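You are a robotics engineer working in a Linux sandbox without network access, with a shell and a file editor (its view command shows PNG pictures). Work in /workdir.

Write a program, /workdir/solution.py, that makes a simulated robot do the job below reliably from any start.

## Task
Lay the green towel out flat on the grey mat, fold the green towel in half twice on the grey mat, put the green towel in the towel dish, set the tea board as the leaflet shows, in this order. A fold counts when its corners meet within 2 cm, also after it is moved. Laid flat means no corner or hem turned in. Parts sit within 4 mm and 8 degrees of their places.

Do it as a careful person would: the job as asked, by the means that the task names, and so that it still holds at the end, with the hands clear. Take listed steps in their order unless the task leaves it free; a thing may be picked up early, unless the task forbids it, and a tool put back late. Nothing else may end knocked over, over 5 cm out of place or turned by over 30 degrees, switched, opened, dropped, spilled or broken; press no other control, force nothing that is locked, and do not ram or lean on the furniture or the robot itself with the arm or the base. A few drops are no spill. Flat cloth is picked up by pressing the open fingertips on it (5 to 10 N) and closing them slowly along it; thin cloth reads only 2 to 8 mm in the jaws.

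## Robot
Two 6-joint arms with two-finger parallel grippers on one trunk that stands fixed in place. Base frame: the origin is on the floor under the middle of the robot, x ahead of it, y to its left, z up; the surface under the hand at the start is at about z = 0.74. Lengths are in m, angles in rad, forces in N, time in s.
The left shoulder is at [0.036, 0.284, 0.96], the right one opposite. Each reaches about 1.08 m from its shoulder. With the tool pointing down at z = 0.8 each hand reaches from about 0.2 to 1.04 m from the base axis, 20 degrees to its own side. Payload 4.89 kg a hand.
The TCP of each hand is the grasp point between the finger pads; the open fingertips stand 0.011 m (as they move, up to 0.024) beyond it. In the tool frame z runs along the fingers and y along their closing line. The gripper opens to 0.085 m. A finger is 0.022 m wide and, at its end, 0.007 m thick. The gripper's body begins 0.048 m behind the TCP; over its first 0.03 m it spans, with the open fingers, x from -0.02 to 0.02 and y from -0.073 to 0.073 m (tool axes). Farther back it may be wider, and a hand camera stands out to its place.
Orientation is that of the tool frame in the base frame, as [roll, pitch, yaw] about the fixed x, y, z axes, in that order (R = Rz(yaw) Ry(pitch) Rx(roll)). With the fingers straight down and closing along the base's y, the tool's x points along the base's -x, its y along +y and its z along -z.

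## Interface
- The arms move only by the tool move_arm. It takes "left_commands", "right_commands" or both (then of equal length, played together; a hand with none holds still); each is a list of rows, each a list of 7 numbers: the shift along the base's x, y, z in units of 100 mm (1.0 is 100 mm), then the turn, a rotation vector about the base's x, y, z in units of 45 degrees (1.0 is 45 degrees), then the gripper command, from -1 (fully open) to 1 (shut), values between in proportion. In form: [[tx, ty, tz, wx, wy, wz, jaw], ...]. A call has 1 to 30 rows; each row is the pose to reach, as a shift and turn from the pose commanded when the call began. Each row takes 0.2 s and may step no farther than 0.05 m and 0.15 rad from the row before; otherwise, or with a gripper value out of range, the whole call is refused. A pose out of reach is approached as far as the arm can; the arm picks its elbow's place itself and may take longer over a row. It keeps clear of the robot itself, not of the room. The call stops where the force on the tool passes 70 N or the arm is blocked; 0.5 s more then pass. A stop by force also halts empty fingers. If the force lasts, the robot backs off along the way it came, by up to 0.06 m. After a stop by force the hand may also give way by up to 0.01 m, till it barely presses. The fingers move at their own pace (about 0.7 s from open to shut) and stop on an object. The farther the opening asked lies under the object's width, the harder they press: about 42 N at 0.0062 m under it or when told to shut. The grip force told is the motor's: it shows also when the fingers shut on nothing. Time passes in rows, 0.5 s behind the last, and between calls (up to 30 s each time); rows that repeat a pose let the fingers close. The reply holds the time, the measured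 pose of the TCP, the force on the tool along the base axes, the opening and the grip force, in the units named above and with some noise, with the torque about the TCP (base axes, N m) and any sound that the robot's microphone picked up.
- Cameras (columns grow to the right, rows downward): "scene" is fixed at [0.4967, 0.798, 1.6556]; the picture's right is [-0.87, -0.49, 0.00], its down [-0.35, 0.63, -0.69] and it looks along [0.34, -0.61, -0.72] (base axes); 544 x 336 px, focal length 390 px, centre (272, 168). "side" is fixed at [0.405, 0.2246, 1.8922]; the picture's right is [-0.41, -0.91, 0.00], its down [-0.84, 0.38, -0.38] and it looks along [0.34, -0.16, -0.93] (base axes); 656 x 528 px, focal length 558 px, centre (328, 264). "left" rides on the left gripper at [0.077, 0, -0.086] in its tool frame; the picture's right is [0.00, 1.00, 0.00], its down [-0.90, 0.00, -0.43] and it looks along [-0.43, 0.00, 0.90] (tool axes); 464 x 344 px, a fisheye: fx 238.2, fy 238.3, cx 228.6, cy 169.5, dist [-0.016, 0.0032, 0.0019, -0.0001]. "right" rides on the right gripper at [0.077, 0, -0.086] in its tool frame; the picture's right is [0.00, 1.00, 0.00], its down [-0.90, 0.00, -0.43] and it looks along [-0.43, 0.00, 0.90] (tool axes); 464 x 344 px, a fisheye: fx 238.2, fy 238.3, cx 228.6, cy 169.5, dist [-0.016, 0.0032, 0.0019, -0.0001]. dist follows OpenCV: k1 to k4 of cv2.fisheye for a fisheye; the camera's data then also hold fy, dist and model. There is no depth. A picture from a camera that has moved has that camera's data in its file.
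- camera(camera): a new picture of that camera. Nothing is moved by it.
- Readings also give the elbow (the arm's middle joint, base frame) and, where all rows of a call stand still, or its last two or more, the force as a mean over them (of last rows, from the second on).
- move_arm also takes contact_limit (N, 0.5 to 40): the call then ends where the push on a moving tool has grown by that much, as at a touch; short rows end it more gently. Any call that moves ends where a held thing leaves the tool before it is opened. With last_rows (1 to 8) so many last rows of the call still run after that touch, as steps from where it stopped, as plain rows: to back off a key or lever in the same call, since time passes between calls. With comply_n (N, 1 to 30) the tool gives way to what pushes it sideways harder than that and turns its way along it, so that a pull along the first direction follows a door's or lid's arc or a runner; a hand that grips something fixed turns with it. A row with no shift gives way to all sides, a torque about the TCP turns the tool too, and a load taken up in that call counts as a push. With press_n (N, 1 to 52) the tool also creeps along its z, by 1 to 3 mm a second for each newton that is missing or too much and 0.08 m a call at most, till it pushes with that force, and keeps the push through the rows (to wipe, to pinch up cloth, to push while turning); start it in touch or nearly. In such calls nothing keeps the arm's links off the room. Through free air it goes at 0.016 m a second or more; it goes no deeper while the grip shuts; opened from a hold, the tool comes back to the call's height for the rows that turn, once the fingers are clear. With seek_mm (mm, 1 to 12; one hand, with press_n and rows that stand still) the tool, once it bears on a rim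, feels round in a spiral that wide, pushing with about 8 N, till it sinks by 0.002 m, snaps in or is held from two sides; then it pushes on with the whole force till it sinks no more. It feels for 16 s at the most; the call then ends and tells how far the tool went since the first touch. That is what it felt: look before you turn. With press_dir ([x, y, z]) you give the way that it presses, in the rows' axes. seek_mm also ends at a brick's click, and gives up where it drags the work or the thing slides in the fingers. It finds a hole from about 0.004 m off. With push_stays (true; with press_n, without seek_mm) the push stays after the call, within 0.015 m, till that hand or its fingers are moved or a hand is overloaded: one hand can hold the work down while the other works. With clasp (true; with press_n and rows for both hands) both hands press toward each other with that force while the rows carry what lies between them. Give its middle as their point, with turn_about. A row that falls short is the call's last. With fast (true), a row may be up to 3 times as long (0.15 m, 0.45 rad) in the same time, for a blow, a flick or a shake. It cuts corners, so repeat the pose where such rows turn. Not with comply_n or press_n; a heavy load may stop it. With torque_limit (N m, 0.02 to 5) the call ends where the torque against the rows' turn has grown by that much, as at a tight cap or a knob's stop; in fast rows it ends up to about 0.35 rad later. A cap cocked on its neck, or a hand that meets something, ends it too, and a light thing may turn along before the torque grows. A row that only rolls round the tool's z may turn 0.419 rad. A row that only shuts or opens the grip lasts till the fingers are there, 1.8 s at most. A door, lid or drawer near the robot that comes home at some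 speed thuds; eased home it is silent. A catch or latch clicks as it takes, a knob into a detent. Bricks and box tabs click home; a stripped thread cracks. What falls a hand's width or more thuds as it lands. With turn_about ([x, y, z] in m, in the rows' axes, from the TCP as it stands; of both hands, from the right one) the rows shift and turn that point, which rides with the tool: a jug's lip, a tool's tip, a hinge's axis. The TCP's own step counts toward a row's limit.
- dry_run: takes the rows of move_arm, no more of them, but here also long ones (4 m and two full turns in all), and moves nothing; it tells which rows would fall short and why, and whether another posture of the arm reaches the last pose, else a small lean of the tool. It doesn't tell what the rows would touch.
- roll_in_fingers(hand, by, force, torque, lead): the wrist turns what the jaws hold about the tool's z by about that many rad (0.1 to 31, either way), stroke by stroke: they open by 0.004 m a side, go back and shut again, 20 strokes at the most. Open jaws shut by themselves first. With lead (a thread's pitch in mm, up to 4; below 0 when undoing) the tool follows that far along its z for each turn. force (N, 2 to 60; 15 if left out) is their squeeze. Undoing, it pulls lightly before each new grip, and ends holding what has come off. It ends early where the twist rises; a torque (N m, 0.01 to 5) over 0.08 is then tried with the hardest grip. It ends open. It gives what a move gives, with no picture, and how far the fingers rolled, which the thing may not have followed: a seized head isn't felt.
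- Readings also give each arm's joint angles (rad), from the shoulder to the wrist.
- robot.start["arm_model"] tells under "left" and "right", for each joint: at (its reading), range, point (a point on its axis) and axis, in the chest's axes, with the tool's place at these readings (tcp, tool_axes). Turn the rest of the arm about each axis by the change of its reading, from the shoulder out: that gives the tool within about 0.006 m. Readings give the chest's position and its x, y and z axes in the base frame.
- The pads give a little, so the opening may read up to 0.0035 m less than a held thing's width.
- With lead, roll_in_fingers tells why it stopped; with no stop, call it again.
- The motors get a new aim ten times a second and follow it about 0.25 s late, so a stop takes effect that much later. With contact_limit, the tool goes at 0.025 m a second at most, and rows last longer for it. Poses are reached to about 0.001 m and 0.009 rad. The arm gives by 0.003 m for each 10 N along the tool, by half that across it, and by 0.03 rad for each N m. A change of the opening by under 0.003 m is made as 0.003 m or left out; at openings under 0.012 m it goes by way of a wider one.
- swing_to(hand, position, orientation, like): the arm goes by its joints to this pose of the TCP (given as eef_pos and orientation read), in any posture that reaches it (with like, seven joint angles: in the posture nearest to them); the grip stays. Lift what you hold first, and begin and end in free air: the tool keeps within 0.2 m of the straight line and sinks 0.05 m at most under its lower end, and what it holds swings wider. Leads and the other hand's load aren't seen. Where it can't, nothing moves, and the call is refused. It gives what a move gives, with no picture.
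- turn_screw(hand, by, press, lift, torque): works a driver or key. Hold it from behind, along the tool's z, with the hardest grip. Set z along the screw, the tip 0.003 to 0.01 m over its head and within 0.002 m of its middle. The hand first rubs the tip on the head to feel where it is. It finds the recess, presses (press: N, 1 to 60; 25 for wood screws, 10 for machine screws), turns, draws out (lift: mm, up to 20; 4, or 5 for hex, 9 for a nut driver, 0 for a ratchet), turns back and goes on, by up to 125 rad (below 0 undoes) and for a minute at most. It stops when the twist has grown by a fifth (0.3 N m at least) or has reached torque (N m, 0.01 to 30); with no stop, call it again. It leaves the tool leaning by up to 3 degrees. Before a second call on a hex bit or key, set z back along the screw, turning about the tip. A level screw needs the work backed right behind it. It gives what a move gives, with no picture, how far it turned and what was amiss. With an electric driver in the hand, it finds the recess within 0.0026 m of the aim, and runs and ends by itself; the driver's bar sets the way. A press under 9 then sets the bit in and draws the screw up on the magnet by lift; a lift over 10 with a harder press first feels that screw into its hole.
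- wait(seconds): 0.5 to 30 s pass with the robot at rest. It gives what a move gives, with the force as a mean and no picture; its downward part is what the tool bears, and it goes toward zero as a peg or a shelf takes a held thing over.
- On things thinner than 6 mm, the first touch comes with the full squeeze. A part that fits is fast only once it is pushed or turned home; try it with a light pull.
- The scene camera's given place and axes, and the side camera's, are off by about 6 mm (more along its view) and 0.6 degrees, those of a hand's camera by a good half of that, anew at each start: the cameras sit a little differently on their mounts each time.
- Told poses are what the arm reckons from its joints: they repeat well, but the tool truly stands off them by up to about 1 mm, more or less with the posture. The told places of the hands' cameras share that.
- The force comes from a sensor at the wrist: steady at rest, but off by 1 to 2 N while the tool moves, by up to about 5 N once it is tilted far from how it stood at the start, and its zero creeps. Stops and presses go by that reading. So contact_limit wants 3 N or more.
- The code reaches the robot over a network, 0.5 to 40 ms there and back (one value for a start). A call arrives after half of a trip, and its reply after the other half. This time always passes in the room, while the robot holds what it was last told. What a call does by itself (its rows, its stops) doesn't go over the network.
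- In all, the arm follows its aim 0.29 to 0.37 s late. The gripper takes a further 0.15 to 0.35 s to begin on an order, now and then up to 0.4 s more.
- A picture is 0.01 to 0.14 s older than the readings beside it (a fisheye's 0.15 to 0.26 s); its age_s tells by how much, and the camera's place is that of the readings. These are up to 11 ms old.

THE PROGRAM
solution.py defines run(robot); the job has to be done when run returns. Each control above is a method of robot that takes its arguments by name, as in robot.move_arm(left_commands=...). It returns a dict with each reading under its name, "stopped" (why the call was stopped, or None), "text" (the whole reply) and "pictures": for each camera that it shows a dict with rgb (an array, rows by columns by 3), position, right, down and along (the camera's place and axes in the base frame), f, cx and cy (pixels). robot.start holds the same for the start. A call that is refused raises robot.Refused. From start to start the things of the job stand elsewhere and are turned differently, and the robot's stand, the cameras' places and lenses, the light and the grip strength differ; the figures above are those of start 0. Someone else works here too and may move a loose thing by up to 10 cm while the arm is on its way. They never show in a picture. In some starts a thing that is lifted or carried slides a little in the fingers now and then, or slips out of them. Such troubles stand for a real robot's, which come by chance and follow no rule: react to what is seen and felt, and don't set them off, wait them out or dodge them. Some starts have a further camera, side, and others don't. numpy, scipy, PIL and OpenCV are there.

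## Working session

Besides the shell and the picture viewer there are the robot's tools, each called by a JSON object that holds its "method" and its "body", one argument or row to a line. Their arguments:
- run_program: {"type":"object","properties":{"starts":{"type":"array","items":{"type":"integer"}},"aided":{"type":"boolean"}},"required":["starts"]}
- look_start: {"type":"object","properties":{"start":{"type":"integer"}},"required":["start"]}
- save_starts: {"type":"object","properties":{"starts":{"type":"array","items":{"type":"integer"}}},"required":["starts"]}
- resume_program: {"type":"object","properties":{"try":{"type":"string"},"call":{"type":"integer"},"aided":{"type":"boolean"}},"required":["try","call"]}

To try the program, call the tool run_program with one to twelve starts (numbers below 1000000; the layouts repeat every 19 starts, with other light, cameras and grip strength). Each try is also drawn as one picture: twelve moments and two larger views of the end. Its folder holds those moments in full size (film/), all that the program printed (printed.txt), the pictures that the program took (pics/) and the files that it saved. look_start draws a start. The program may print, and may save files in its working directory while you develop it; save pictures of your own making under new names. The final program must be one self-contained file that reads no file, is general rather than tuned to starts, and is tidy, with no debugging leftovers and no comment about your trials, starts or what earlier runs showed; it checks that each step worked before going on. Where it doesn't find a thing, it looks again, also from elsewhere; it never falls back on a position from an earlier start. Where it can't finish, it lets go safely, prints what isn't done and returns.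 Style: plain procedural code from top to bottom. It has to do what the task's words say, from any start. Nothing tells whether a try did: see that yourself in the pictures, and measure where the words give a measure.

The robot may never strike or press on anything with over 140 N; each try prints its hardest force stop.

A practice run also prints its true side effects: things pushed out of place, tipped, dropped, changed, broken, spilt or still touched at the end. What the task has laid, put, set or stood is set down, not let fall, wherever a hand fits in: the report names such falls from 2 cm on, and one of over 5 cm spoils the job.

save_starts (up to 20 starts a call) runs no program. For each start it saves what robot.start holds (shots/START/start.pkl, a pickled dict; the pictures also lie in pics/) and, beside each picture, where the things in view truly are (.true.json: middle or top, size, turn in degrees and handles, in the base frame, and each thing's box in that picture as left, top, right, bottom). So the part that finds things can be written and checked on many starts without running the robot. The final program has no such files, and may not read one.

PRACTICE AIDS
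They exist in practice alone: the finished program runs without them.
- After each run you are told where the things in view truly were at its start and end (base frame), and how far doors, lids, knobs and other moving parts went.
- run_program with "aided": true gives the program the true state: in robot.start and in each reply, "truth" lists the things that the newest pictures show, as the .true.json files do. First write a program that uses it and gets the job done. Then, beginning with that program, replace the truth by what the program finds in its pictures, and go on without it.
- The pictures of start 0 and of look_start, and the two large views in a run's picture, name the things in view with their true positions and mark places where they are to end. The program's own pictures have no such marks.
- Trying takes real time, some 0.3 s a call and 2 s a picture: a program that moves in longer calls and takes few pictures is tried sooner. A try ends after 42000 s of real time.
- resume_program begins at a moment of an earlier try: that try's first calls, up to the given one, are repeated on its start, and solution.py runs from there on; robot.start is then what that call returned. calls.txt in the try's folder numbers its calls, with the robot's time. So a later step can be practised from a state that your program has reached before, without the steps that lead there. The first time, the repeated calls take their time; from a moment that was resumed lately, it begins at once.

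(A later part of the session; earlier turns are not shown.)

{"method": "run_program", "body": {
  "starts": [147,148,128,107,140,144,135,138,136,114,145,150],
  "aided": true
}}

```text
start 147: the program ran to its end; ended at 340 s after 173 calls; force stops 0; side effects: none; picture: runs/087_start147/film.png
truly, at the start (base frame, m): green towel middle [0.929, -0.216, 0.761], its own corners [[0.987, -0.157, 0.741], [1.016, -0.286, 0.741], [0.912, -0.205, 0.788], [0.885, -0.114, 0.741]], 26% lying open; grey mat top [0.81, 0.37, 0.741], turned -90.0 degrees; towel dish top [0.885, 0.027, 0.744], turned -90.0 degrees; tea board middle [0.675, 0.047, 0.75], turned -90.0 degrees; clay teapot middle [0.729, -0.132, 0.766], turned -97.0 degrees; tea strainer middle [0.72, -0.251, 0.759], turned 19.0 degrees; teapot lid middle [0.786, -0.284, 0.756], turned -87.0 degrees; tasting cup middle [0.613, -0.095, 0.757], turned 24.0 degrees; tasting cup middle [0.618, -0.188, 0.757], turned -99.0 degrees; tasting cup middle [0.624, -0.257, 0.757], turned -91.0 degrees; leaflet middle [0.57, -0.447, 0.873], turned 0.0 degrees; brown sugar jar middle [0.605, -0.605, 0.807], turned 0.0 degrees; pump collar middle [0.495, -0.63, 0.755], turned 0.0 degrees; syrup stand middle [0.77, -0.65, 0.764], turned 0.0 degrees; honey jar middle [0.935, -0.605, 0.807], turned 0.0 degrees
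truly, at the end (base frame, m): green towel middle [0.676, 0.22, 0.749], its own corners [[0.62, 0.325, 0.743], [0.625, 0.332, 0.742], [0.55, 0.197, 0.741], [0.567, 0.175, 0.744]], 33% lying open; grey mat top [0.81, 0.37, 0.741], turned -90.0 degrees; towel dish top [0.885, 0.027, 0.744], turned -90.0 degrees; tea board middle [0.675, 0.047, 0.75], turned -90.0 degrees; clay teapot middle [0.729, -0.132, 0.766], turned -97.0 degrees; tea strainer middle [0.72, -0.251, 0.759], turned 19.0 degrees; teapot lid middle [0.786, -0.284, 0.756], turned -87.0 degrees; tasting cup middle [0.613, -0.095, 0.757], turned 24.0 degrees; tasting cup middle [0.618, -0.188, 0.757], turned -99.0 degrees; tasting cup middle [0.624, -0.257, 0.757], turned -91.0 degrees; towel dish middle [0.885, 0.027, 0.75], turned -90.0 degrees; leaflet middle [0.57, -0.447, 0.873], turned 0.0 degrees
put_towel_away, attempt 1: the corners of the folded towel do not meet

start 148: the program ran to its end; ended at 383 s after 183 calls; force stops 0; side effects: none; picture: runs/087_start148/film.png
truly, at the start (base frame, m): green towel middle [0.943, -0.213, 0.761], its own corners [[0.976, -0.14, 0.741], [1.004, -0.274, 0.741], [0.925, -0.265, 0.759], [0.908, -0.093, 0.741]], 32% lying open; grey mat top [0.81, 0.37, 0.741], turned -90.0 degrees; towel dish top [0.885, 0.027, 0.744], turned -90.0 degrees; tea board middle [0.674, 0.031, 0.75], turned -87.0 degrees; clay teapot middle [0.72, -0.148, 0.766], turned -86.0 degrees; tea strainer middle [0.739, -0.268, 0.759], turned -2.0 degrees; teapot lid middle [0.797, -0.265, 0.756], turned -90.0 degrees; tasting cup middle [0.639, -0.119, 0.757], turned -160.0 degrees; tasting cup middle [0.635, -0.188, 0.757], turned -90.0 degrees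; tasting cup middle [0.656, -0.261, 0.757], turned 176.0 degrees; leaflet middle [0.57, -0.447, 0.873], turned 0.0 degrees
truly, at the end (base frame, m): green towel middle [0.703, 0.257, 0.745], its own corners [[0.633, 0.333, 0.752], [0.629, 0.33, 0.744], [0.632, 0.338, 0.745], [0.657, 0.345, 0.742]], 27% lying open; grey mat top [0.81, 0.37, 0.741], turned -90.0 degrees; towel dish top [0.885, 0.027, 0.744], turned -90.0 degrees; tea board middle [0.674, 0.031, 0.75], turned -87.0 degrees; clay teapot middle [0.72, -0.148, 0.766], turned -86.0 degrees; tea strainer middle [0.739, -0.268, 0.759], turned -2.0 degrees; teapot lid middle [0.797, -0.265, 0.756], turned -90.0 degrees; tasting cup middle [0.639, -0.119, 0.757], turned -160.0 degrees; tasting cup middle [0.635, -0.188, 0.757], turned -90.0 degrees; tasting cup middle [0.656, -0.261, 0.757], turned 176.0 degrees; towel dish middle [0.885, 0.027, 0.75], turned -90.0 degrees; red staff t-shirt middle [0.787, 0.693, 0.786], its own corners (two of the hem, then the upper outer ends) [[0.829, 0.792, 0.742], [0.811, 0.76, 0.741], [0.747, 0.79, 0.77], [0.761, 0.79, 0.744]], the middle of its top edge [0.765, 0.635, 0.818], 12% lying open; leaflet middle [0.57, -0.447, 0.873], turned 0.0 degrees

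start 128: the program ran to its end; ended at 330 s after 165 calls; force stops 0; side effects: none; picture: runs/087_start128/film.png
truly, at the start (base frame, m): green towel middle [0.929, -0.216, 0.761], its own corners [[0.987, -0.157, 0.741], [1.016, -0.286, 0.741], [0.912, -0.205, 0.788], [0.885, -0.114, 0.741]], 26% lying open; grey mat top [0.81, 0.37, 0.741], turned -90.0 degrees; towel dish top [0.885, 0.027, 0.744], turned -90.0 degrees; tea board middle [0.675, 0.047, 0.75], turned -90.0 degrees; clay teapot middle [0.729, -0.132, 0.766], turned -97.0 degrees; tea strainer middle [0.72, -0.251, 0.759], turned 19.0 degrees; teapot lid middle [0.786, -0.284, 0.756], turned -87.0 degrees; tasting cup middle [0.613, -0.095, 0.757], turned 24.0 degrees; tasting cup middle [0.618, -0.188, 0.757], turned -99.0 degrees; tasting cup middle [0.624, -0.257, 0.757], turned -91.0 degrees; leaflet middle [0.57, -0.447, 0.873], turned 0.0 degrees; towel dish middle [0.885, 0.027, 0.75], turned -90.0 degrees; brown sugar jar middle [0.605, -0.605, 0.807], turned 0.0 degrees
truly, at the end (base frame, m): green towel middle [0.718, 0.252, 0.745], its own corners [[0.647, 0.329, 0.747], [0.637, 0.319, 0.744], [0.636, 0.326, 0.742], [0.656, 0.326, 0.742]], 26% lying open; grey mat top [0.81, 0.37, 0.741], turned -90.0 degrees; towel dish top [0.885, 0.027, 0.744], turned -90.0 degrees; tea board middle [0.675, 0.047, 0.75], turned -90.0 degrees; clay teapot middle [0.729, -0.132, 0.766], turned -97.0 degrees; tea strainer middle [0.72, -0.251, 0.759], turned 19.0 degrees; teapot lid middle [0.786, -0.284, 0.756], turned -87.0 degrees; tasting cup middle [0.613, -0.095, 0.757], turned 24.0 degrees; tasting cup middle [0.618, -0.188, 0.757], turned -99.0 degrees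; tasting cup middle [0.624, -0.257, 0.757], turned -91.0 degrees; towel dish middle [0.885, 0.027, 0.75], turned -90.0 degrees; red staff t-shirt middle [0.787, 0.693, 0.786], its own corners (two of the hem, then the upper outer ends) [[0.829, 0.792, 0.742], [0.811, 0.76, 0.741], [0.747, 0.79, 0.77], [0.761, 0.79, 0.744]], the middle of its top edge [0.765, 0.635, 0.818], 12% lying open; leaflet middle [0.57, -0.447, 0.873], turned 0.0 degrees

start 107: the program ran to its end; ended at 362 s after 173 calls; force stops 0; side effects: none; picture: runs/087_start107/film.png
truly, at the start (base frame, m): green towel middle [0.932, -0.106, 0.761], its own corners [[0.981, -0.043, 0.741], [1.011, -0.173, 0.743], [0.91, -0.126, 0.792], [0.903, 0.003, 0.742]], 30% lying open; grey mat top [0.81, 0.47, 0.741], turned -90.0 degrees; towel dish top [0.885, 0.127, 0.744], turned -90.0 degrees; tea board middle [0.666, 0.113, 0.75], turned -93.0 degrees; clay teapot middle [0.733, -0.051, 0.766], turned -96.0 degrees; tea strainer middle [0.716, -0.174, 0.759], turned 15.0 degrees; teapot lid middle [0.794, -0.188, 0.756], turned -88.0 degrees; tasting cup middle [0.625, -0.02, 0.757], turned 85.0 degrees; tasting cup middle [0.649, -0.096, 0.757], turned -89.0 degrees; tasting cup middle [0.629, -0.174, 0.757], turned -87.0 degrees; pump barrel middle [0.436, -0.655, 0.814], turned 0.0 degrees; pump collar middle [0.495, -0.53, 0.755], turned 0.0 degrees; pump plunger middle [0.548, -0.655, 0.785], turned 0.0 degrees; parts drainer middle [0.52, -0.655, 0.764], turned 0.0 degrees; brown sugar jar middle [0.605, -0.505, 0.807], turned 0.0 degrees; leaflet middle [0.57, -0.347, 0.873], turned 0.0 degrees
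truly, at the end (base frame, m): green towel middle [0.682, 0.324, 0.749], its own corners [[0.646, 0.439, 0.742], [0.631, 0.421, 0.744], [0.575, 0.362, 0.741], [0.56, 0.256, 0.74]], 35% lying open; grey mat top [0.81, 0.47, 0.741], turned -90.0 degrees; towel dish top [0.885, 0.127, 0.744], turned -90.0 degrees; tea board middle [0.666, 0.113, 0.75], turned -93.0 degrees; clay teapot middle [0.733, -0.051, 0.766], turned -96.0 degrees; tea strainer middle [0.716, -0.174, 0.759], turned 15.0 degrees; teapot lid middle [0.794, -0.188, 0.756], turned -88.0 degrees; tasting cup middle [0.625, -0.02, 0.757], turned 85.0 degrees; tasting cup middle [0.649, -0.096, 0.757], turned -89.0 degrees; tasting cup middle [0.629, -0.174, 0.757], turned -87.0 degrees; towel dish middle [0.885, 0.127, 0.75], turned -90.0 degrees; leaflet middle [0.57, -0.347, 0.873], turned 0.0 degrees
put_towel_away, attempt 1: the corners of the folded towel do not meet

start 140: the program ran to its end; ended at 144 s after 72 calls; force stops 0; side effects: tea cloth is still touched; picture: runs/087_start140/film.png
truly, at the start (base frame, m): green towel middle [0.939, -0.115, 0.761], its own corners [[0.97, -0.043, 0.741], [1.022, -0.169, 0.741], [0.902, -0.136, 0.789], [0.889, -0.007, 0.741]], 31% lying open; grey mat top [0.81, 0.47, 0.741], turned -90.0 degrees; towel dish top [0.885, 0.127, 0.744], turned -90.0 degrees; tea board middle [0.656, 0.155, 0.75], turned -98.0 degrees; clay teapot middle [0.738, -0.051, 0.766], turned -70.0 degrees; tea strainer middle [0.709, -0.165, 0.759], turned -95.0 degrees; teapot lid middle [0.771, -0.174, 0.756], turned -93.0 degrees; tasting cup middle [0.645, 0.01, 0.757], turned -102.0 degrees; tasting cup middle [0.617, -0.105, 0.757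], turned 25.0 degrees; tasting cup middle [0.64, -0.188, 0.757], turned 108.0 degrees; leaflet middle [0.57, -0.347, 0.873], turned 0.0 degrees; brown sugar jar middle [0.605, -0.505, 0.807], turned 0.0 degrees; pump collar middle [0.495, -0.53, 0.755], turned 0.0 degrees; towel dish middle [0.885, 0.127, 0.75], turned -90.0 degrees
truly, at the end (base frame, m): green towel middle [0.694, 0.449, 0.757], its own corners [[0.825, 0.452, 0.768], [0.653, 0.666, 0.759], [0.803, 0.451, 0.771], [0.607, 0.252, 0.805]], 45% lying open; grey mat top [0.81, 0.47, 0.741], turned -90.0 degrees; towel dish top [0.885, 0.127, 0.744], turned -90.0 degrees; tea board middle [0.656, 0.155, 0.75], turned -98.0 degrees; clay teapot middle [0.738, -0.051, 0.766], turned -70.0 degrees; tea strainer middle [0.709, -0.165, 0.759], turned -95.0 degrees; teapot lid middle [0.771, -0.174, 0.756], turned -93.0 degrees; tasting cup middle [0.645, 0.01, 0.757], turned -102.0 degrees; tasting cup middle [0.617, -0.105, 0.757], turned 25.0 degrees; tasting cup middle [0.64, -0.188, 0.757], turned 108.0 degrees; towel dish middle [0.885, 0.127, 0.75], turned -90.0 degrees; red staff t-shirt middle [0.787, 0.793, 0.786], its own corners (two of the hem, then the upper outer ends) [[0.829, 0.892, 0.742], [0.811, 0.86, 0.741], [0.747, 0.89, 0.77], [0.761, 0.89, 0.744]], the middle of its top edge [0.765, 0.735, 0.818], 12% lying open
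put_towel_away, attempt 1: both free corners were pinched at once

start 144: the program ran to its end; ended at 371 s after 184 calls; force stops 0; side effects: none; picture: runs/087_start144/film.png
truly, at the start (base frame, m): green towel middle [0.939, -0.206, 0.759], its own corners [[0.977, -0.138, 0.741], [1.004, -0.266, 0.741], [0.918, -0.182, 0.778], [0.899, -0.108, 0.741]], 24% lying open; grey mat top [0.81, 0.37, 0.741], turned -90.0 degrees; towel dish top [0.885, 0.027, 0.744], turned -90.0 degrees; tea board middle [0.679, 0.022, 0.75], turned -91.0 degrees; clay teapot middle [0.704, -0.154, 0.766], turned 91.0 degrees; tea strainer middle [0.732, -0.251, 0.759], turned 156.0 degrees; teapot lid middle [0.808, -0.271, 0.756], turned -81.0 degrees; tasting cup middle [0.618, -0.108, 0.757], turned -95.0 degrees; tasting cup middle [0.605, -0.182, 0.757], turned 79.0 degrees; tasting cup middle [0.62, -0.256, 0.757], turned 82.0 degrees; leaflet middle [0.57, -0.446, 0.873], turned 0.0 degrees; brown sugar jar middle [0.605, -0.605, 0.807], turned 0.0 degrees; pump collar middle [0.495, -0.63, 0.755], turned 0.0 degrees
truly, at the end (base frame, m): green towel middle [0.678, 0.211, 0.748], its own corners [[0.62, 0.318, 0.749], [0.557, 0.169, 0.743], [0.568, 0.114, 0.76], [0.622, 0.316, 0.747]], 36% lying open; grey mat top [0.81, 0.37, 0.741], turned -90.0 degrees; towel dish top [0.885, 0.027, 0.744], turned -90.0 degrees; tea board middle [0.679, 0.022, 0.75], turned -91.0 degrees; clay teapot middle [0.704, -0.154, 0.766], turned 91.0 degrees; tea strainer middle [0.732, -0.251, 0.759], turned 156.0 degrees; teapot lid middle [0.808, -0.271, 0.756], turned -81.0 degrees; tasting cup middle [0.618, -0.108, 0.757], turned -95.0 degrees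; tasting cup middle [0.605, -0.182, 0.757], turned 79.0 degrees; tasting cup middle [0.62, -0.256, 0.757], turned 82.0 degrees; towel dish middle [0.885, 0.027, 0.75], turned -90.0 degrees; leaflet middle [0.57, -0.446, 0.873], turned 0.0 degrees
put_towel_away, attempt 1: the corners of the folded towel do not meet

start 135: the program ran to its end; ended at 345 s after 176 calls; force stops 0; side effects: none; picture: runs/087_start135/film.png
truly, at the start (base frame, m): green towel middle [0.919, -0.218, 0.76], its own corners [[0.963, -0.148, 0.741], [0.989, -0.276, 0.741], [0.889, -0.207, 0.781], [0.885, -0.114, 0.741]], 26% lying open; grey mat top [0.81, 0.37, 0.741], turned -90.0 degrees; towel dish top [0.885, 0.027, 0.744], turned -90.0 degrees; tea board middle [0.671, 0.03, 0.75], turned -100.0 degrees; clay teapot middle [0.712, -0.158, 0.766], turned -95.0 degrees; tea strainer middle [0.71, -0.261, 0.759], turned -91.0 degrees; teapot lid middle [0.784, -0.267, 0.756], turned -69.0 degrees; tasting cup middle [0.636, -0.12, 0.757], turned -82.0 degrees; tasting cup middle [0.63, -0.193, 0.757], turned 175.0 degrees; tasting cup middle [0.616, -0.28, 0.757], turned -101.0 degrees; leaflet middle [0.57, -0.447, 0.873], turned 0.0 degrees; towel dish middle [0.885, 0.027, 0.75], turned -90.0 degrees
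truly, at the end (base frame, m): green towel middle [0.712, 0.252, 0.747], its own corners [[0.644, 0.329, 0.742], [0.64, 0.322, 0.751], [0.627, 0.318, 0.744], [0.627, 0.317, 0.742]], 26% lying open; grey mat top [0.81, 0.37, 0.741], turned -90.0 degrees; towel dish top [0.885, 0.027, 0.744], turned -90.0 degrees; tea board middle [0.671, 0.03, 0.75], turned -100.0 degrees; clay teapot middle [0.712, -0.158, 0.766], turned -95.0 degrees; tea strainer middle [0.71, -0.261, 0.759], turned -91.0 degrees; teapot lid middle [0.784, -0.267, 0.756], turned -69.0 degrees; tasting cup middle [0.636, -0.12, 0.757], turned -82.0 degrees; tasting cup middle [0.63, -0.193, 0.757], turned 175.0 degrees; tasting cup middle [0.616, -0.28, 0.757], turned -101.0 degrees; towel dish middle [0.885, 0.027, 0.75], turned -90.0 degrees; red staff t-shirt middle [0.787, 0.693, 0.786], its own corners (two of the hem, then the upper outer ends) [[0.829, 0.792, 0.742], [0.811, 0.76, 0.741], [0.747, 0.79, 0.77], [0.761, 0.79, 0.744]], the middle of its top edge [0.765, 0.635, 0.818], 12% lying open; leaflet middle [0.57, -0.447, 0.873], turned 0.0 degrees

start 138: the program ran to its end; ended at 335 s after 167 calls; force stops 0; side effects: none; picture: runs/087_start138/film.png
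truly, at the start (base frame, m): green towel middle [0.935, -0.214, 0.759], its own corners [[0.974, -0.144, 0.741], [0.998, -0.277, 0.741], [0.902, -0.191, 0.776], [0.895, -0.11, 0.741]], 26% lying open; grey mat top [0.81, 0.37, 0.741], turned -90.0 degrees; towel dish top [0.885, 0.027, 0.744], turned -90.0 degrees; tea board middle [0.676, 0.032, 0.75], turned -82.0 degrees; clay teapot middle [0.726, -0.143, 0.766], turned 94.0 degrees; tea strainer middle [0.732, -0.299, 0.759], turned 3.0 degrees; teapot lid middle [0.779, -0.237, 0.756], turned -95.0 degrees; tasting cup middle [0.651, -0.119, 0.757], turned -86.0 degrees; tasting cup middle [0.622, -0.186, 0.757], turned -79.0 degrees; tasting cup middle [0.649, -0.269, 0.757], turned -10.0 degrees; leaflet middle [0.57, -0.446, 0.873], turned 0.0 degrees; brown sugar jar middle [0.605, -0.605, 0.807], turned 0.0 degrees
truly, at the end (base frame, m): green towel middle [0.706, 0.248, 0.745], its own corners [[0.622, 0.308, 0.746], [0.621, 0.317, 0.745], [0.62, 0.317, 0.743], [0.64, 0.318, 0.742]], 26% lying open; grey mat top [0.81, 0.37, 0.741], turned -90.0 degrees; towel dish top [0.885, 0.027, 0.744], turned -90.0 degrees; tea board middle [0.676, 0.032, 0.75], turned -82.0 degrees; clay teapot middle [0.726, -0.143, 0.766], turned 94.0 degrees; tea strainer middle [0.732, -0.299, 0.759], turned 3.0 degrees; teapot lid middle [0.779, -0.237, 0.756], turned -95.0 degrees; tasting cup middle [0.651, -0.119, 0.757], turned -86.0 degrees; tasting cup middle [0.622, -0.186, 0.757], turned -79.0 degrees; tasting cup middle [0.649, -0.269, 0.757], turned -10.0 degrees; towel dish middle [0.885, 0.027, 0.75], turned -90.0 degrees; red staff t-shirt middle [0.786, 0.694, 0.786], its own corners (two of the hem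, then the upper outer ends) [[0.829, 0.792, 0.742], [0.811, 0.76, 0.741], [0.747, 0.79, 0.77], [0.761, 0.79, 0.744]], the middle of its top edge [0.764, 0.635, 0.818], 12% lying open; leaflet middle [0.57, -0.446, 0.873], turned 0.0 degrees

start 136: the program ran to its end; ended at 369 s after 175 calls; force stops 0; side effects: none; picture: runs/087_start136/film.png
truly, at the start (base frame, m): green towel middle [0.945, -0.203, 0.764], its own corners [[0.981, -0.145, 0.762], [1.006, -0.266, 0.741], [0.917, -0.206, 0.796], [0.934, -0.113, 0.741]], 25% lying open; grey mat top [0.81, 0.37, 0.741], turned -90.0 degrees; towel dish top [0.885, 0.027, 0.744], turned -90.0 degrees; tea board middle [0.668, 0.039, 0.75], turned -86.0 degrees; clay teapot middle [0.71, -0.15, 0.766], turned -102.0 degrees; tea strainer middle [0.72, -0.275, 0.759], turned 125.0 degrees; teapot lid middle [0.804, -0.28, 0.756], turned -96.0 degrees; tasting cup middle [0.625, -0.101, 0.757], turned -92.0 degrees; tasting cup middle [0.619, -0.171, 0.757], turned -87.0 degrees; tasting cup middle [0.635, -0.269, 0.757], turned -79.0 degrees; leaflet middle [0.57, -0.447, 0.873], turned 0.0 degrees; brown sugar jar middle [0.605, -0.605, 0.807], turned 0.0 degrees
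truly, at the end (base frame, m): green towel middle [0.679, 0.215, 0.749], its own corners [[0.622, 0.322, 0.746], [0.627, 0.328, 0.742], [0.554, 0.176, 0.743], [0.567, 0.189, 0.756]], 33% lying open; grey mat top [0.81, 0.37, 0.741], turned -90.0 degrees; towel dish top [0.885, 0.027, 0.744], turned -90.0 degrees; tea board middle [0.668, 0.039, 0.75], turned -86.0 degrees; clay teapot middle [0.71, -0.15, 0.766], turned -102.0 degrees; tea strainer middle [0.72, -0.275, 0.759], turned 125.0 degrees; teapot lid middle [0.804, -0.28, 0.756], turned -96.0 degrees; tasting cup middle [0.625, -0.101, 0.757], turned -92.0 degrees; tasting cup middle [0.619, -0.171, 0.757], turned -87.0 degrees; tasting cup middle [0.635, -0.269, 0.757], turned -79.0 degrees; towel dish middle [0.885, 0.027, 0.75], turned -90.0 degrees; leaflet middle [0.57, -0.447, 0.873], turned 0.0 degrees
put_towel_away, attempt 1: the corners of the folded towel do not meet

start 114: the program ran to its end; ended at 352 s after 177 calls; force stops 0; side effects: none; picture: runs/087_start114/film.png
truly, at the start (base frame, m): green towel middle [0.973, -0.197, 0.758], its own corners [[0.983, -0.15, 0.741], [1.054, -0.248, 0.766], [0.984, -0.303, 0.741], [0.864, -0.089, 0.741]], 32% lying open; grey mat top [0.81, 0.37, 0.741], turned -90.0 degrees; towel dish top [0.885, 0.027, 0.744], turned -90.0 degrees; tea board middle [0.643, 0.024, 0.75], turned 92.0 degrees; clay teapot middle [0.761, -0.162, 0.766], turned -94.0 degrees; tea strainer middle [0.717, -0.288, 0.759], turned -172.0 degrees; teapot lid middle [0.779, -0.257, 0.756], turned -94.0 degrees; tasting cup middle [0.653, -0.111, 0.757], turned 88.0 degrees; tasting cup middle [0.642, -0.184, 0.757], turned -84.0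 degrees; tasting cup middle [0.64, -0.259, 0.757], turned -64.0 degrees; leaflet middle [0.57, -0.446, 0.873], turned 0.0 degrees; brown sugar jar middle [0.605, -0.605, 0.807], turned 0.0 degrees
truly, at the end (base frame, m): green towel middle [0.688, 0.24, 0.746], its own corners [[0.629, 0.333, 0.742], [0.62, 0.322, 0.744], [0.579, 0.248, 0.742], [0.577, 0.245, 0.741]], 30% lying open; grey mat top [0.81, 0.37, 0.741], turned -90.0 degrees; towel dish top [0.885, 0.027, 0.744], turned -90.0 degrees; tea board middle [0.643, 0.024, 0.75], turned 92.0 degrees; clay teapot middle [0.761, -0.162, 0.766], turned -94.0 degrees; tea strainer middle [0.717, -0.288, 0.759], turned -172.0 degrees; teapot lid middle [0.779, -0.257, 0.756], turned -94.0 degrees; tasting cup middle [0.653, -0.111, 0.757], turned 88.0 degrees; tasting cup middle [0.642, -0.184, 0.757], turned -84.0 degrees; tasting cup middle [0.64, -0.259, 0.757], turned -64.0 degrees; towel dish middle [0.885, 0.027, 0.75], turned -90.0 degrees; leaflet middle [0.57, -0.446, 0.873], turned 0.0 degrees
put_towel_away, attempt 1: the corners of the folded towel do not meet

start 145: the program ran to its end; ended at 425 s after 215 calls; force stops 0; side effects: none; picture: runs/087_start145/film.png
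truly, at the start (base frame, m): green towel middle [0.932, -0.106, 0.761], its own corners [[0.981, -0.043, 0.741], [1.011, -0.173, 0.743], [0.91, -0.126, 0.792], [0.903, 0.003, 0.742]], 30% lying open; grey mat top [0.81, 0.47, 0.741], turned -90.0 degrees; towel dish top [0.885, 0.127, 0.744], turned -90.0 degrees; tea board middle [0.666, 0.113, 0.75], turned -93.0 degrees; clay teapot middle [0.733, -0.051, 0.766], turned -96.0 degrees; tea strainer middle [0.716, -0.174, 0.759], turned 15.0 degrees; teapot lid middle [0.794, -0.188, 0.756], turned -88.0 degrees; tasting cup middle [0.625, -0.02, 0.757], turned 85.0 degrees; tasting cup middle [0.649, -0.096, 0.757], turned -89.0 degrees; tasting cup middle [0.629, -0.174, 0.757], turned -87.0 degrees; leaflet middle [0.57, -0.347, 0.873], turned 0.0 degrees; brown sugar jar middle [0.605, -0.505, 0.807], turned 0.0 degrees; towel dish middle [0.885, 0.127, 0.75], turned -90.0 degrees
truly, at the end (base frame, m): green towel middle [0.704, 0.353, 0.746], its own corners [[0.638, 0.433, 0.742], [0.636, 0.421, 0.749], [0.62, 0.418, 0.747], [0.622, 0.428, 0.742]], 27% lying open; grey mat top [0.81, 0.47, 0.741], turned -90.0 degrees; towel dish top [0.885, 0.127, 0.744], turned -90.0 degrees; tea board middle [0.666, 0.113, 0.75], turned -93.0 degrees; clay teapot middle [0.733, -0.051, 0.766], turned -96.0 degrees; tea strainer middle [0.716, -0.174, 0.759], turned 15.0 degrees; teapot lid middle [0.794, -0.188, 0.756], turned -88.0 degrees; tasting cup middle [0.625, -0.02, 0.757], turned 85.0 degrees; tasting cup middle [0.649, -0.096, 0.757], turned -89.0 degrees; tasting cup middle [0.629, -0.174, 0.757], turned -87.0 degrees; towel dish middle [0.885, 0.127, 0.75], turned -90.0 degrees; red staff t-shirt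 middle [0.787, 0.793, 0.786], its own corners (two of the hem, then the upper outer ends) [[0.829, 0.892, 0.742], [0.811, 0.86, 0.741], [0.747, 0.89, 0.77], [0.761, 0.89, 0.744]], the middle of its top edge [0.765, 0.735, 0.818], 12% lying open; leaflet middle [0.57, -0.347, 0.873], turned 0.0 degrees

start 150: the program ran to its end; ended at 333 s after 165 calls; force stops 0; side effects: none; picture: runs/087_start150/film.png
truly, at the start (base frame, m): green towel middle [0.95, -0.163, 0.761], its own corners [[0.982, -0.097, 0.741], [1.016, -0.218, 0.741], [0.928, -0.16, 0.787], [0.908, -0.069, 0.741]], 25% lying open; grey mat top [0.81, 0.42, 0.741], turned -90.0 degrees; towel dish top [0.885, 0.077, 0.744], turned -90.0 degrees; tea board middle [0.666, 0.088, 0.75], turned 103.0 degrees; clay teapot middle [0.715, -0.099, 0.766], turned -86.0 degrees; tea strainer middle [0.709, -0.228, 0.759], turned -94.0 degrees; teapot lid middle [0.779, -0.194, 0.756], turned -94.0 degrees; tasting cup middle [0.625, -0.068, 0.757], turned -83.0 degrees; tasting cup middle [0.637, -0.159, 0.757], turned -106.0 degrees; tasting cup middle [0.576, -0.243, 0.757], turned 130.0 degrees; leaflet middle [0.57, -0.397, 0.873], turned 0.0 degrees; brown sugar jar middle [0.605, -0.555, 0.807], turned 0.0 degrees; syrup stand middle [0.77, -0.6, 0.764], turned 0.0 degrees; pump collar middle [0.495, -0.58, 0.755], turned 0.0 degrees; honey jar middle [0.935, -0.555, 0.807], turned 0.0 degrees
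truly, at the end (base frame, m): green towel middle [0.682, 0.261, 0.751], its own corners [[0.625, 0.375, 0.743], [0.567, 0.202, 0.746], [0.563, 0.222, 0.741], [0.627, 0.361, 0.742]], 34% lying open; grey mat top [0.81, 0.42, 0.741], turned -90.0 degrees; towel dish top [0.885, 0.077, 0.744], turned -90.0 degrees; tea board middle [0.666, 0.088, 0.75], turned 103.0 degrees; clay teapot middle [0.715, -0.099, 0.766], turned -86.0 degrees; tea strainer middle [0.709, -0.228, 0.759], turned -94.0 degrees; teapot lid middle [0.779, -0.194, 0.756], turned -94.0 degrees; tasting cup middle [0.625, -0.068, 0.757], turned -83.0 degrees; tasting cup middle [0.637, -0.159, 0.757], turned -106.0 degrees; tasting cup middle [0.576, -0.243, 0.757], turned 130.0 degrees; towel dish middle [0.885, 0.077, 0.75], turned -90.0 degrees; leaflet middle [0.57, -0.397, 0.873], turned 0.0 degrees
put_towel_away, attempt 1: the corners of the folded towel do not meet
```

```bash
cd /workdir && ls && wc -l dev/lib.py dev/see.py dev/tsee.py dev/fl.py dev/f5.py dev/tea.py dev/main.py && cat dev/f5.py
```

```text
__pycache__
all.sh
dev
lg.sh
mk.sh
montage.py
pics
runs
rv.sh
shots
solution.py
start0
tl.sh
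v
  292 dev/lib.py
  317 dev/see.py
   86 dev/tsee.py
  422 dev/fl.py
  185 dev/f5.py
  242 dev/tea.py
   37 dev/main.py
 1581 total
def folded(rim, size, slack, bluntness):
    """The corners of the towel's outline, which has that size and sharp corners if its layers lie on each other."""
    if rim is None:
        raise Trouble("the towel is not where it was laid")
    corners, sides, blunt = measure(rim)
    log("FOLDED", sides.round(3), "blunt %.3f" % blunt, corners.mean(0).round(3))
    if abs(sides - size).sum() > slack or blunt > bluntness:
        raise Trouble("the corners of the folded towel do not meet")
    return corners


def fold_one(corners):
    """Both hands lift the towel by its middle line and lay it down doubled, with the crease toward the robot."""
    ends = {"right": (corners[0] + corners[1]) / 2, "left": (corners[2] + corners[3]) / 2}
    across, least = unit(ends["left"] - ends["right"]), {"left": 0.0, "right": 0.55}
    ends = {h: ends[h] + 0.016 * k * across for h, k in zip(HANDS, (-1, 1))}
    for attempt in range(3):
        pinch({h: grip(h, ends[h], np.cross(across, UP), angle(-across), least[h], 0.012) for h in HANDS if not holds(h)}, 0.04, 7 + attempt, 0.012)
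        if all(map(holds, HANDS)):
            break
    else:
        raise Trouble("the towel's middle line could not be pinched")
    half = np.linalg.norm(ends["left"] - ends["right"]) / 2

    def both(way, opening=0.0):
        return {h: [tips(h, V(S["mat"][0] + x, S["lane"] + k * half, TOP + z), -np.pi / 2, opening, least=least[h]) for x, z in way]
                for h, k in zip(HANDS, (1, -1))}

    move(**both([(-0.038, 0.12), (0.0, 0.175), (0.035, 0.17)]), step=0.03, hold=4)
    snap("left", "hung")
    move(**both([(0.035, 0.152), (0.015, 0.138), (-0.06, 0.13), (-0.115, 0.075), (-0.16, 0.025), (-0.178, 0.008)]), step=0.025, hold=1)
    snap("left", "placed")
    move(**both([(-0.178, 0.009)], 0.02), hold=3)
    move(**both([(-0.19, 0.012)], 0.04), hold=2)
    snap("left", "opened")
    withdraw()


def bare_margin(corners):
    """The upper layer is drawn toward the crease until a strip of the lower one is bare. Gives the middle of the lower hem."""
    across = unit(corners[3] + corners[2] - corners[1] - corners[0])
    ahead = np.cross(across, UP)
    hem, crease = (corners[1] + corners[2]) / 2, (corners[0] + corners[3]) / 2
    for attempt in range(4):
        view = turn(UP, angle(ahead) + 0.6) @ tool(np.pi, 0.45, np.pi)
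        go("left", above("left", 0.84), (lifted(hem, TOP + 0.08) - 0.02 * ahead, view, 0.085), (lifted(hem, TOP + 0.04) - 0.02 * ahead,), hold=2)
        end, bare = hem_lines(shot("left", "margin"), hem, ahead)
        hem = hem + end * ahead
        if bare > 0.016:
            break
        if bare > 0.008 - 0.0002 * attempt:
            return hem
        go("left", above("left", 0.84))
        tug(crease + 0.028 * ahead, min(bare - 0.0115, -0.0055) * ahead, force=7 + attempt, opening=0.07)
    raise Trouble("the lower layer's hem could not be bared")


def pinch_middle(corners, hem):
    """The right hand pinches the middle of the crease, the left one both hems, standing on the lower. Gives the place between them."""
    across = unit(corners[3] + corners[2] - corners[1] - corners[0])
    ahead = np.cross(across, UP)
    R = tool(angle(ahead), -0.27, angle(ahead))
    go("left", resting(lifted(hem, TOP + 0.14) + 0.02 * ahead, R, 0.085), resting(lifted(hem, TOP + 0.03), turn(across, 0.23) @ R, 0.085), hold=2)
    hem, crease = hem + (hem_lines(shot("left", "hem"), hem, ahead)[0] - 0.0005) * ahead, (corners[0] + corners[3]) / 2 + 0.009 * ahead
    go("left", (lifted(hem, TOP + 0.14) + 0.02 * ahead + 0.03 * across, R, S["wide"]))
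    job = grip("right", crease, across, angle(ahead), 0.3, 0.014)
    go("right", resting(lifted(crease, TOP + 0.075) - 0.03 * ahead - 0.1 * across, job[2], S["wide"]))
    stand({"right": job}, S["wide"], height=0.05)
    for hands in (HANDS, ["left"], ["left"], ["left"]):
        stand({"left": (hem, across, R)}, S["wide"])
        move(**{h: (None,) for h in hands}, hold=2, **pressing(7))
        snap("left", "stood")
        gather(hands, S["wide"], lift=0.006)
        snap("left", "ridge")
        if holds("left"):
            break
        hem = hem - 0.0015 * ahead
    if not all(map(holds, HANDS)):
        raise Trouble("the folded towel's middle line could not be pinched")
    return (hem + crease) / 2, angle(ahead)


def fold_two(middle, yaw):
    """Moving as one, the hands lift the towel, turn it by a quarter and draw it over the table's edge, which combs its layers together."""
    held = {h: pose(h) for h in HANDS}

    def both(way, opening=0.0):
        return {h: [(lifted(place, z) + turn(UP, t * (np.pi / 2 - yaw)) @ (p - middle), turn(UP, t * (np.pi - angle(R[:, 1]))) @ R, opening)
                    for place, z, t in way] for h, (p, R) in held.items()}

    def at(*way):
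        return [(V(S["mat"][0] + x, S["edge"] + 0.085, 0), z, 1) for x, z in way]

    goal = at((-0.13, 0))[0][0]
    move(**both([(middle + (goal - middle) * shift, z, t) for shift, z, t in
                 ((0, 0.024, 0), (0.15, 0.065, 0), (0.8, 0.115, 0.15), (1, 0.165, 0.4), (1, 0.17, 0.7), (1, 0.17, 1))]), step=0.03, spin=0.1)
    if not all(map(holds, HANDS)):
        raise Trouble("the towel slipped out of the fingers")
    move(**both(at((-0.29, 0.165), (-0.3, 0.095))), step=0.04, hold=2)
    snap("left", "hung"); log("BITE", width("left"), width("right"))
    move(**both(at((-0.19, 0.09), (-0.115, 0.05), (-0.065, 0.012), (-0.05, 0.002))), step=0.025, hold=1)
    snap("left", "placed")
    move(**both(at((-0.06 + S["wide"] / 2, 0.004)), 0.024), hold=4)
    withdraw()


def locate_dish():
    """The dish's middle and its axes, as the left hand sees them."""
    for x, y, z in ((0, -0.3, 0.28), (-0.05, -0.25, 0.35), (-0.05, -0.1, 0.4)):
        go("left", (on_mat(x, y, z), tool(0, 0.3, -0.2), 0.085), hold=2)
        found = find_dish(shot("left", "dishlook"), on_mat(x + 0.05, y))
        if found:
            S["dish"] = found[0], turn(UP, found[1])
            return
    raise Trouble("the towel dish was not found")


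def carry(corners):
    """The left hand gathers the closed corner of the folded towel and draws it over the rim into the dish, all layers trailing."""
    inward = unit(corners[3] - corners[1])
    for attempt in range(3):
        start = corners[1] + (0.017 + 0.007 * attempt) * inward
        pinch({"left": grip("left", start, np.cross(UP, inward), angle(inward))}, 0.072, lift=0.004)
        snap("left", "gathered")
        if width("left") > 0.003 - 0.001 * attempt:
            break
        go("left", (None, None, 0.04), hold=3)
    else:
        raise Trouble("the folded towel could not be pinched")
    dish, frame = S["dish"]
    goal, yaw = dish + frame @ [0.058, -0.069, 0] + 0.004 * attempt * inward, angle(frame @ [-1, 1, 0])
    way = [tips("left", lifted(start + (goal - start) * t, TOP + z), yaw, level=0.75, spare=0.008) for t, z in ((0.04, 0.03), (0.12, 0.05), (0.45, 0.055), (0.8, 0.04), (0.92, 0.025), (1, 0.009))]
    for w in way[:3], way[3:]:
        go("left", *w, step=0.012, hold=1)
        snap("left", "carried")
    go("left", (None, None, 0.035), hold=4)
    withdraw(["left"])
    go("left", (lifted(dish, 0.94) + [-0.04, 0.04, 0], tool(0, 0.35, -0.3), 0.085), hold=2)
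    corners = folded(outline(shot("left", "dish"), dish, TOP + 0.008, 0.2), TOWEL / 2, 0.021, 0.02)
    if abs((corners - dish) @ frame).max() > DISH / 2 + 0.005:
        raise Trouble("the towel does not lie inside the dish")
    match_corners(corners, TOP + 0.007, "cornerdish")


def loose_corners(corners, z, name):
    """What a close look at the folded towel's loose corners shows."""
    out = unit(corners[3] - corners[1])
    go("left", above("left", 0.86))
    for lean, back in ((0.3, 0.052), (0.22, 0.066)):
        place, R = corners[3] - back * out, turn(UP, angle(out)) @ tool(np.pi, lean, np.pi)
        go("left", (lifted(place, TOP + 0.1), R, 0.085), (lifted(place, TOP + 0.055),), hold=3)
        seen = splay(shot("left", name), corners, z)
        log("   probe", name, corners.round(4).tolist())
        log("SPLAY", seen and seen[2])
        if seen:
            return seen
    raise Trouble("the loose corners of the folded towel were not seen")


def match_corners(corners, z, name):
    """Light strokes draw the top layer's loose corner toward those below it, until they are seen to meet."""
    for attempt in range(5):
        top, way, apart = loose_corners(corners, z, name)
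        if apart < 0.014 + 0.001 * attempt:
            return
        tug(top + 0.025 * unit(corners[1] - corners[3]), unit(way) * min(apart - 0.008, 0.011), z=z + 0.002)
    raise Trouble("the loose corners of the folded towel do not meet")


def put_towel_away():
    """Lays the towel out, folds it twice and puts it in the dish."""
    pick_up()
    take_diagonal()
    lay_triangle()
    take_apex()
    lay_sheet()
    walk_on()
    fold_one(smooth())
    hem = bare_margin(folded(survey("one"), (TOWEL / 2, TOWEL), 0.013, 0.012))
    fold_two(*pinch_middle(box(survey("staggered")), hem))
    locate_dish()
    corners = folded(survey("two"), TOWEL / 2, 0.017, 0.02)
    match_corners(corners, TOP + 0.002, "cornermat")
    go("left", above("left", 0.86))
    carry(corners)
```

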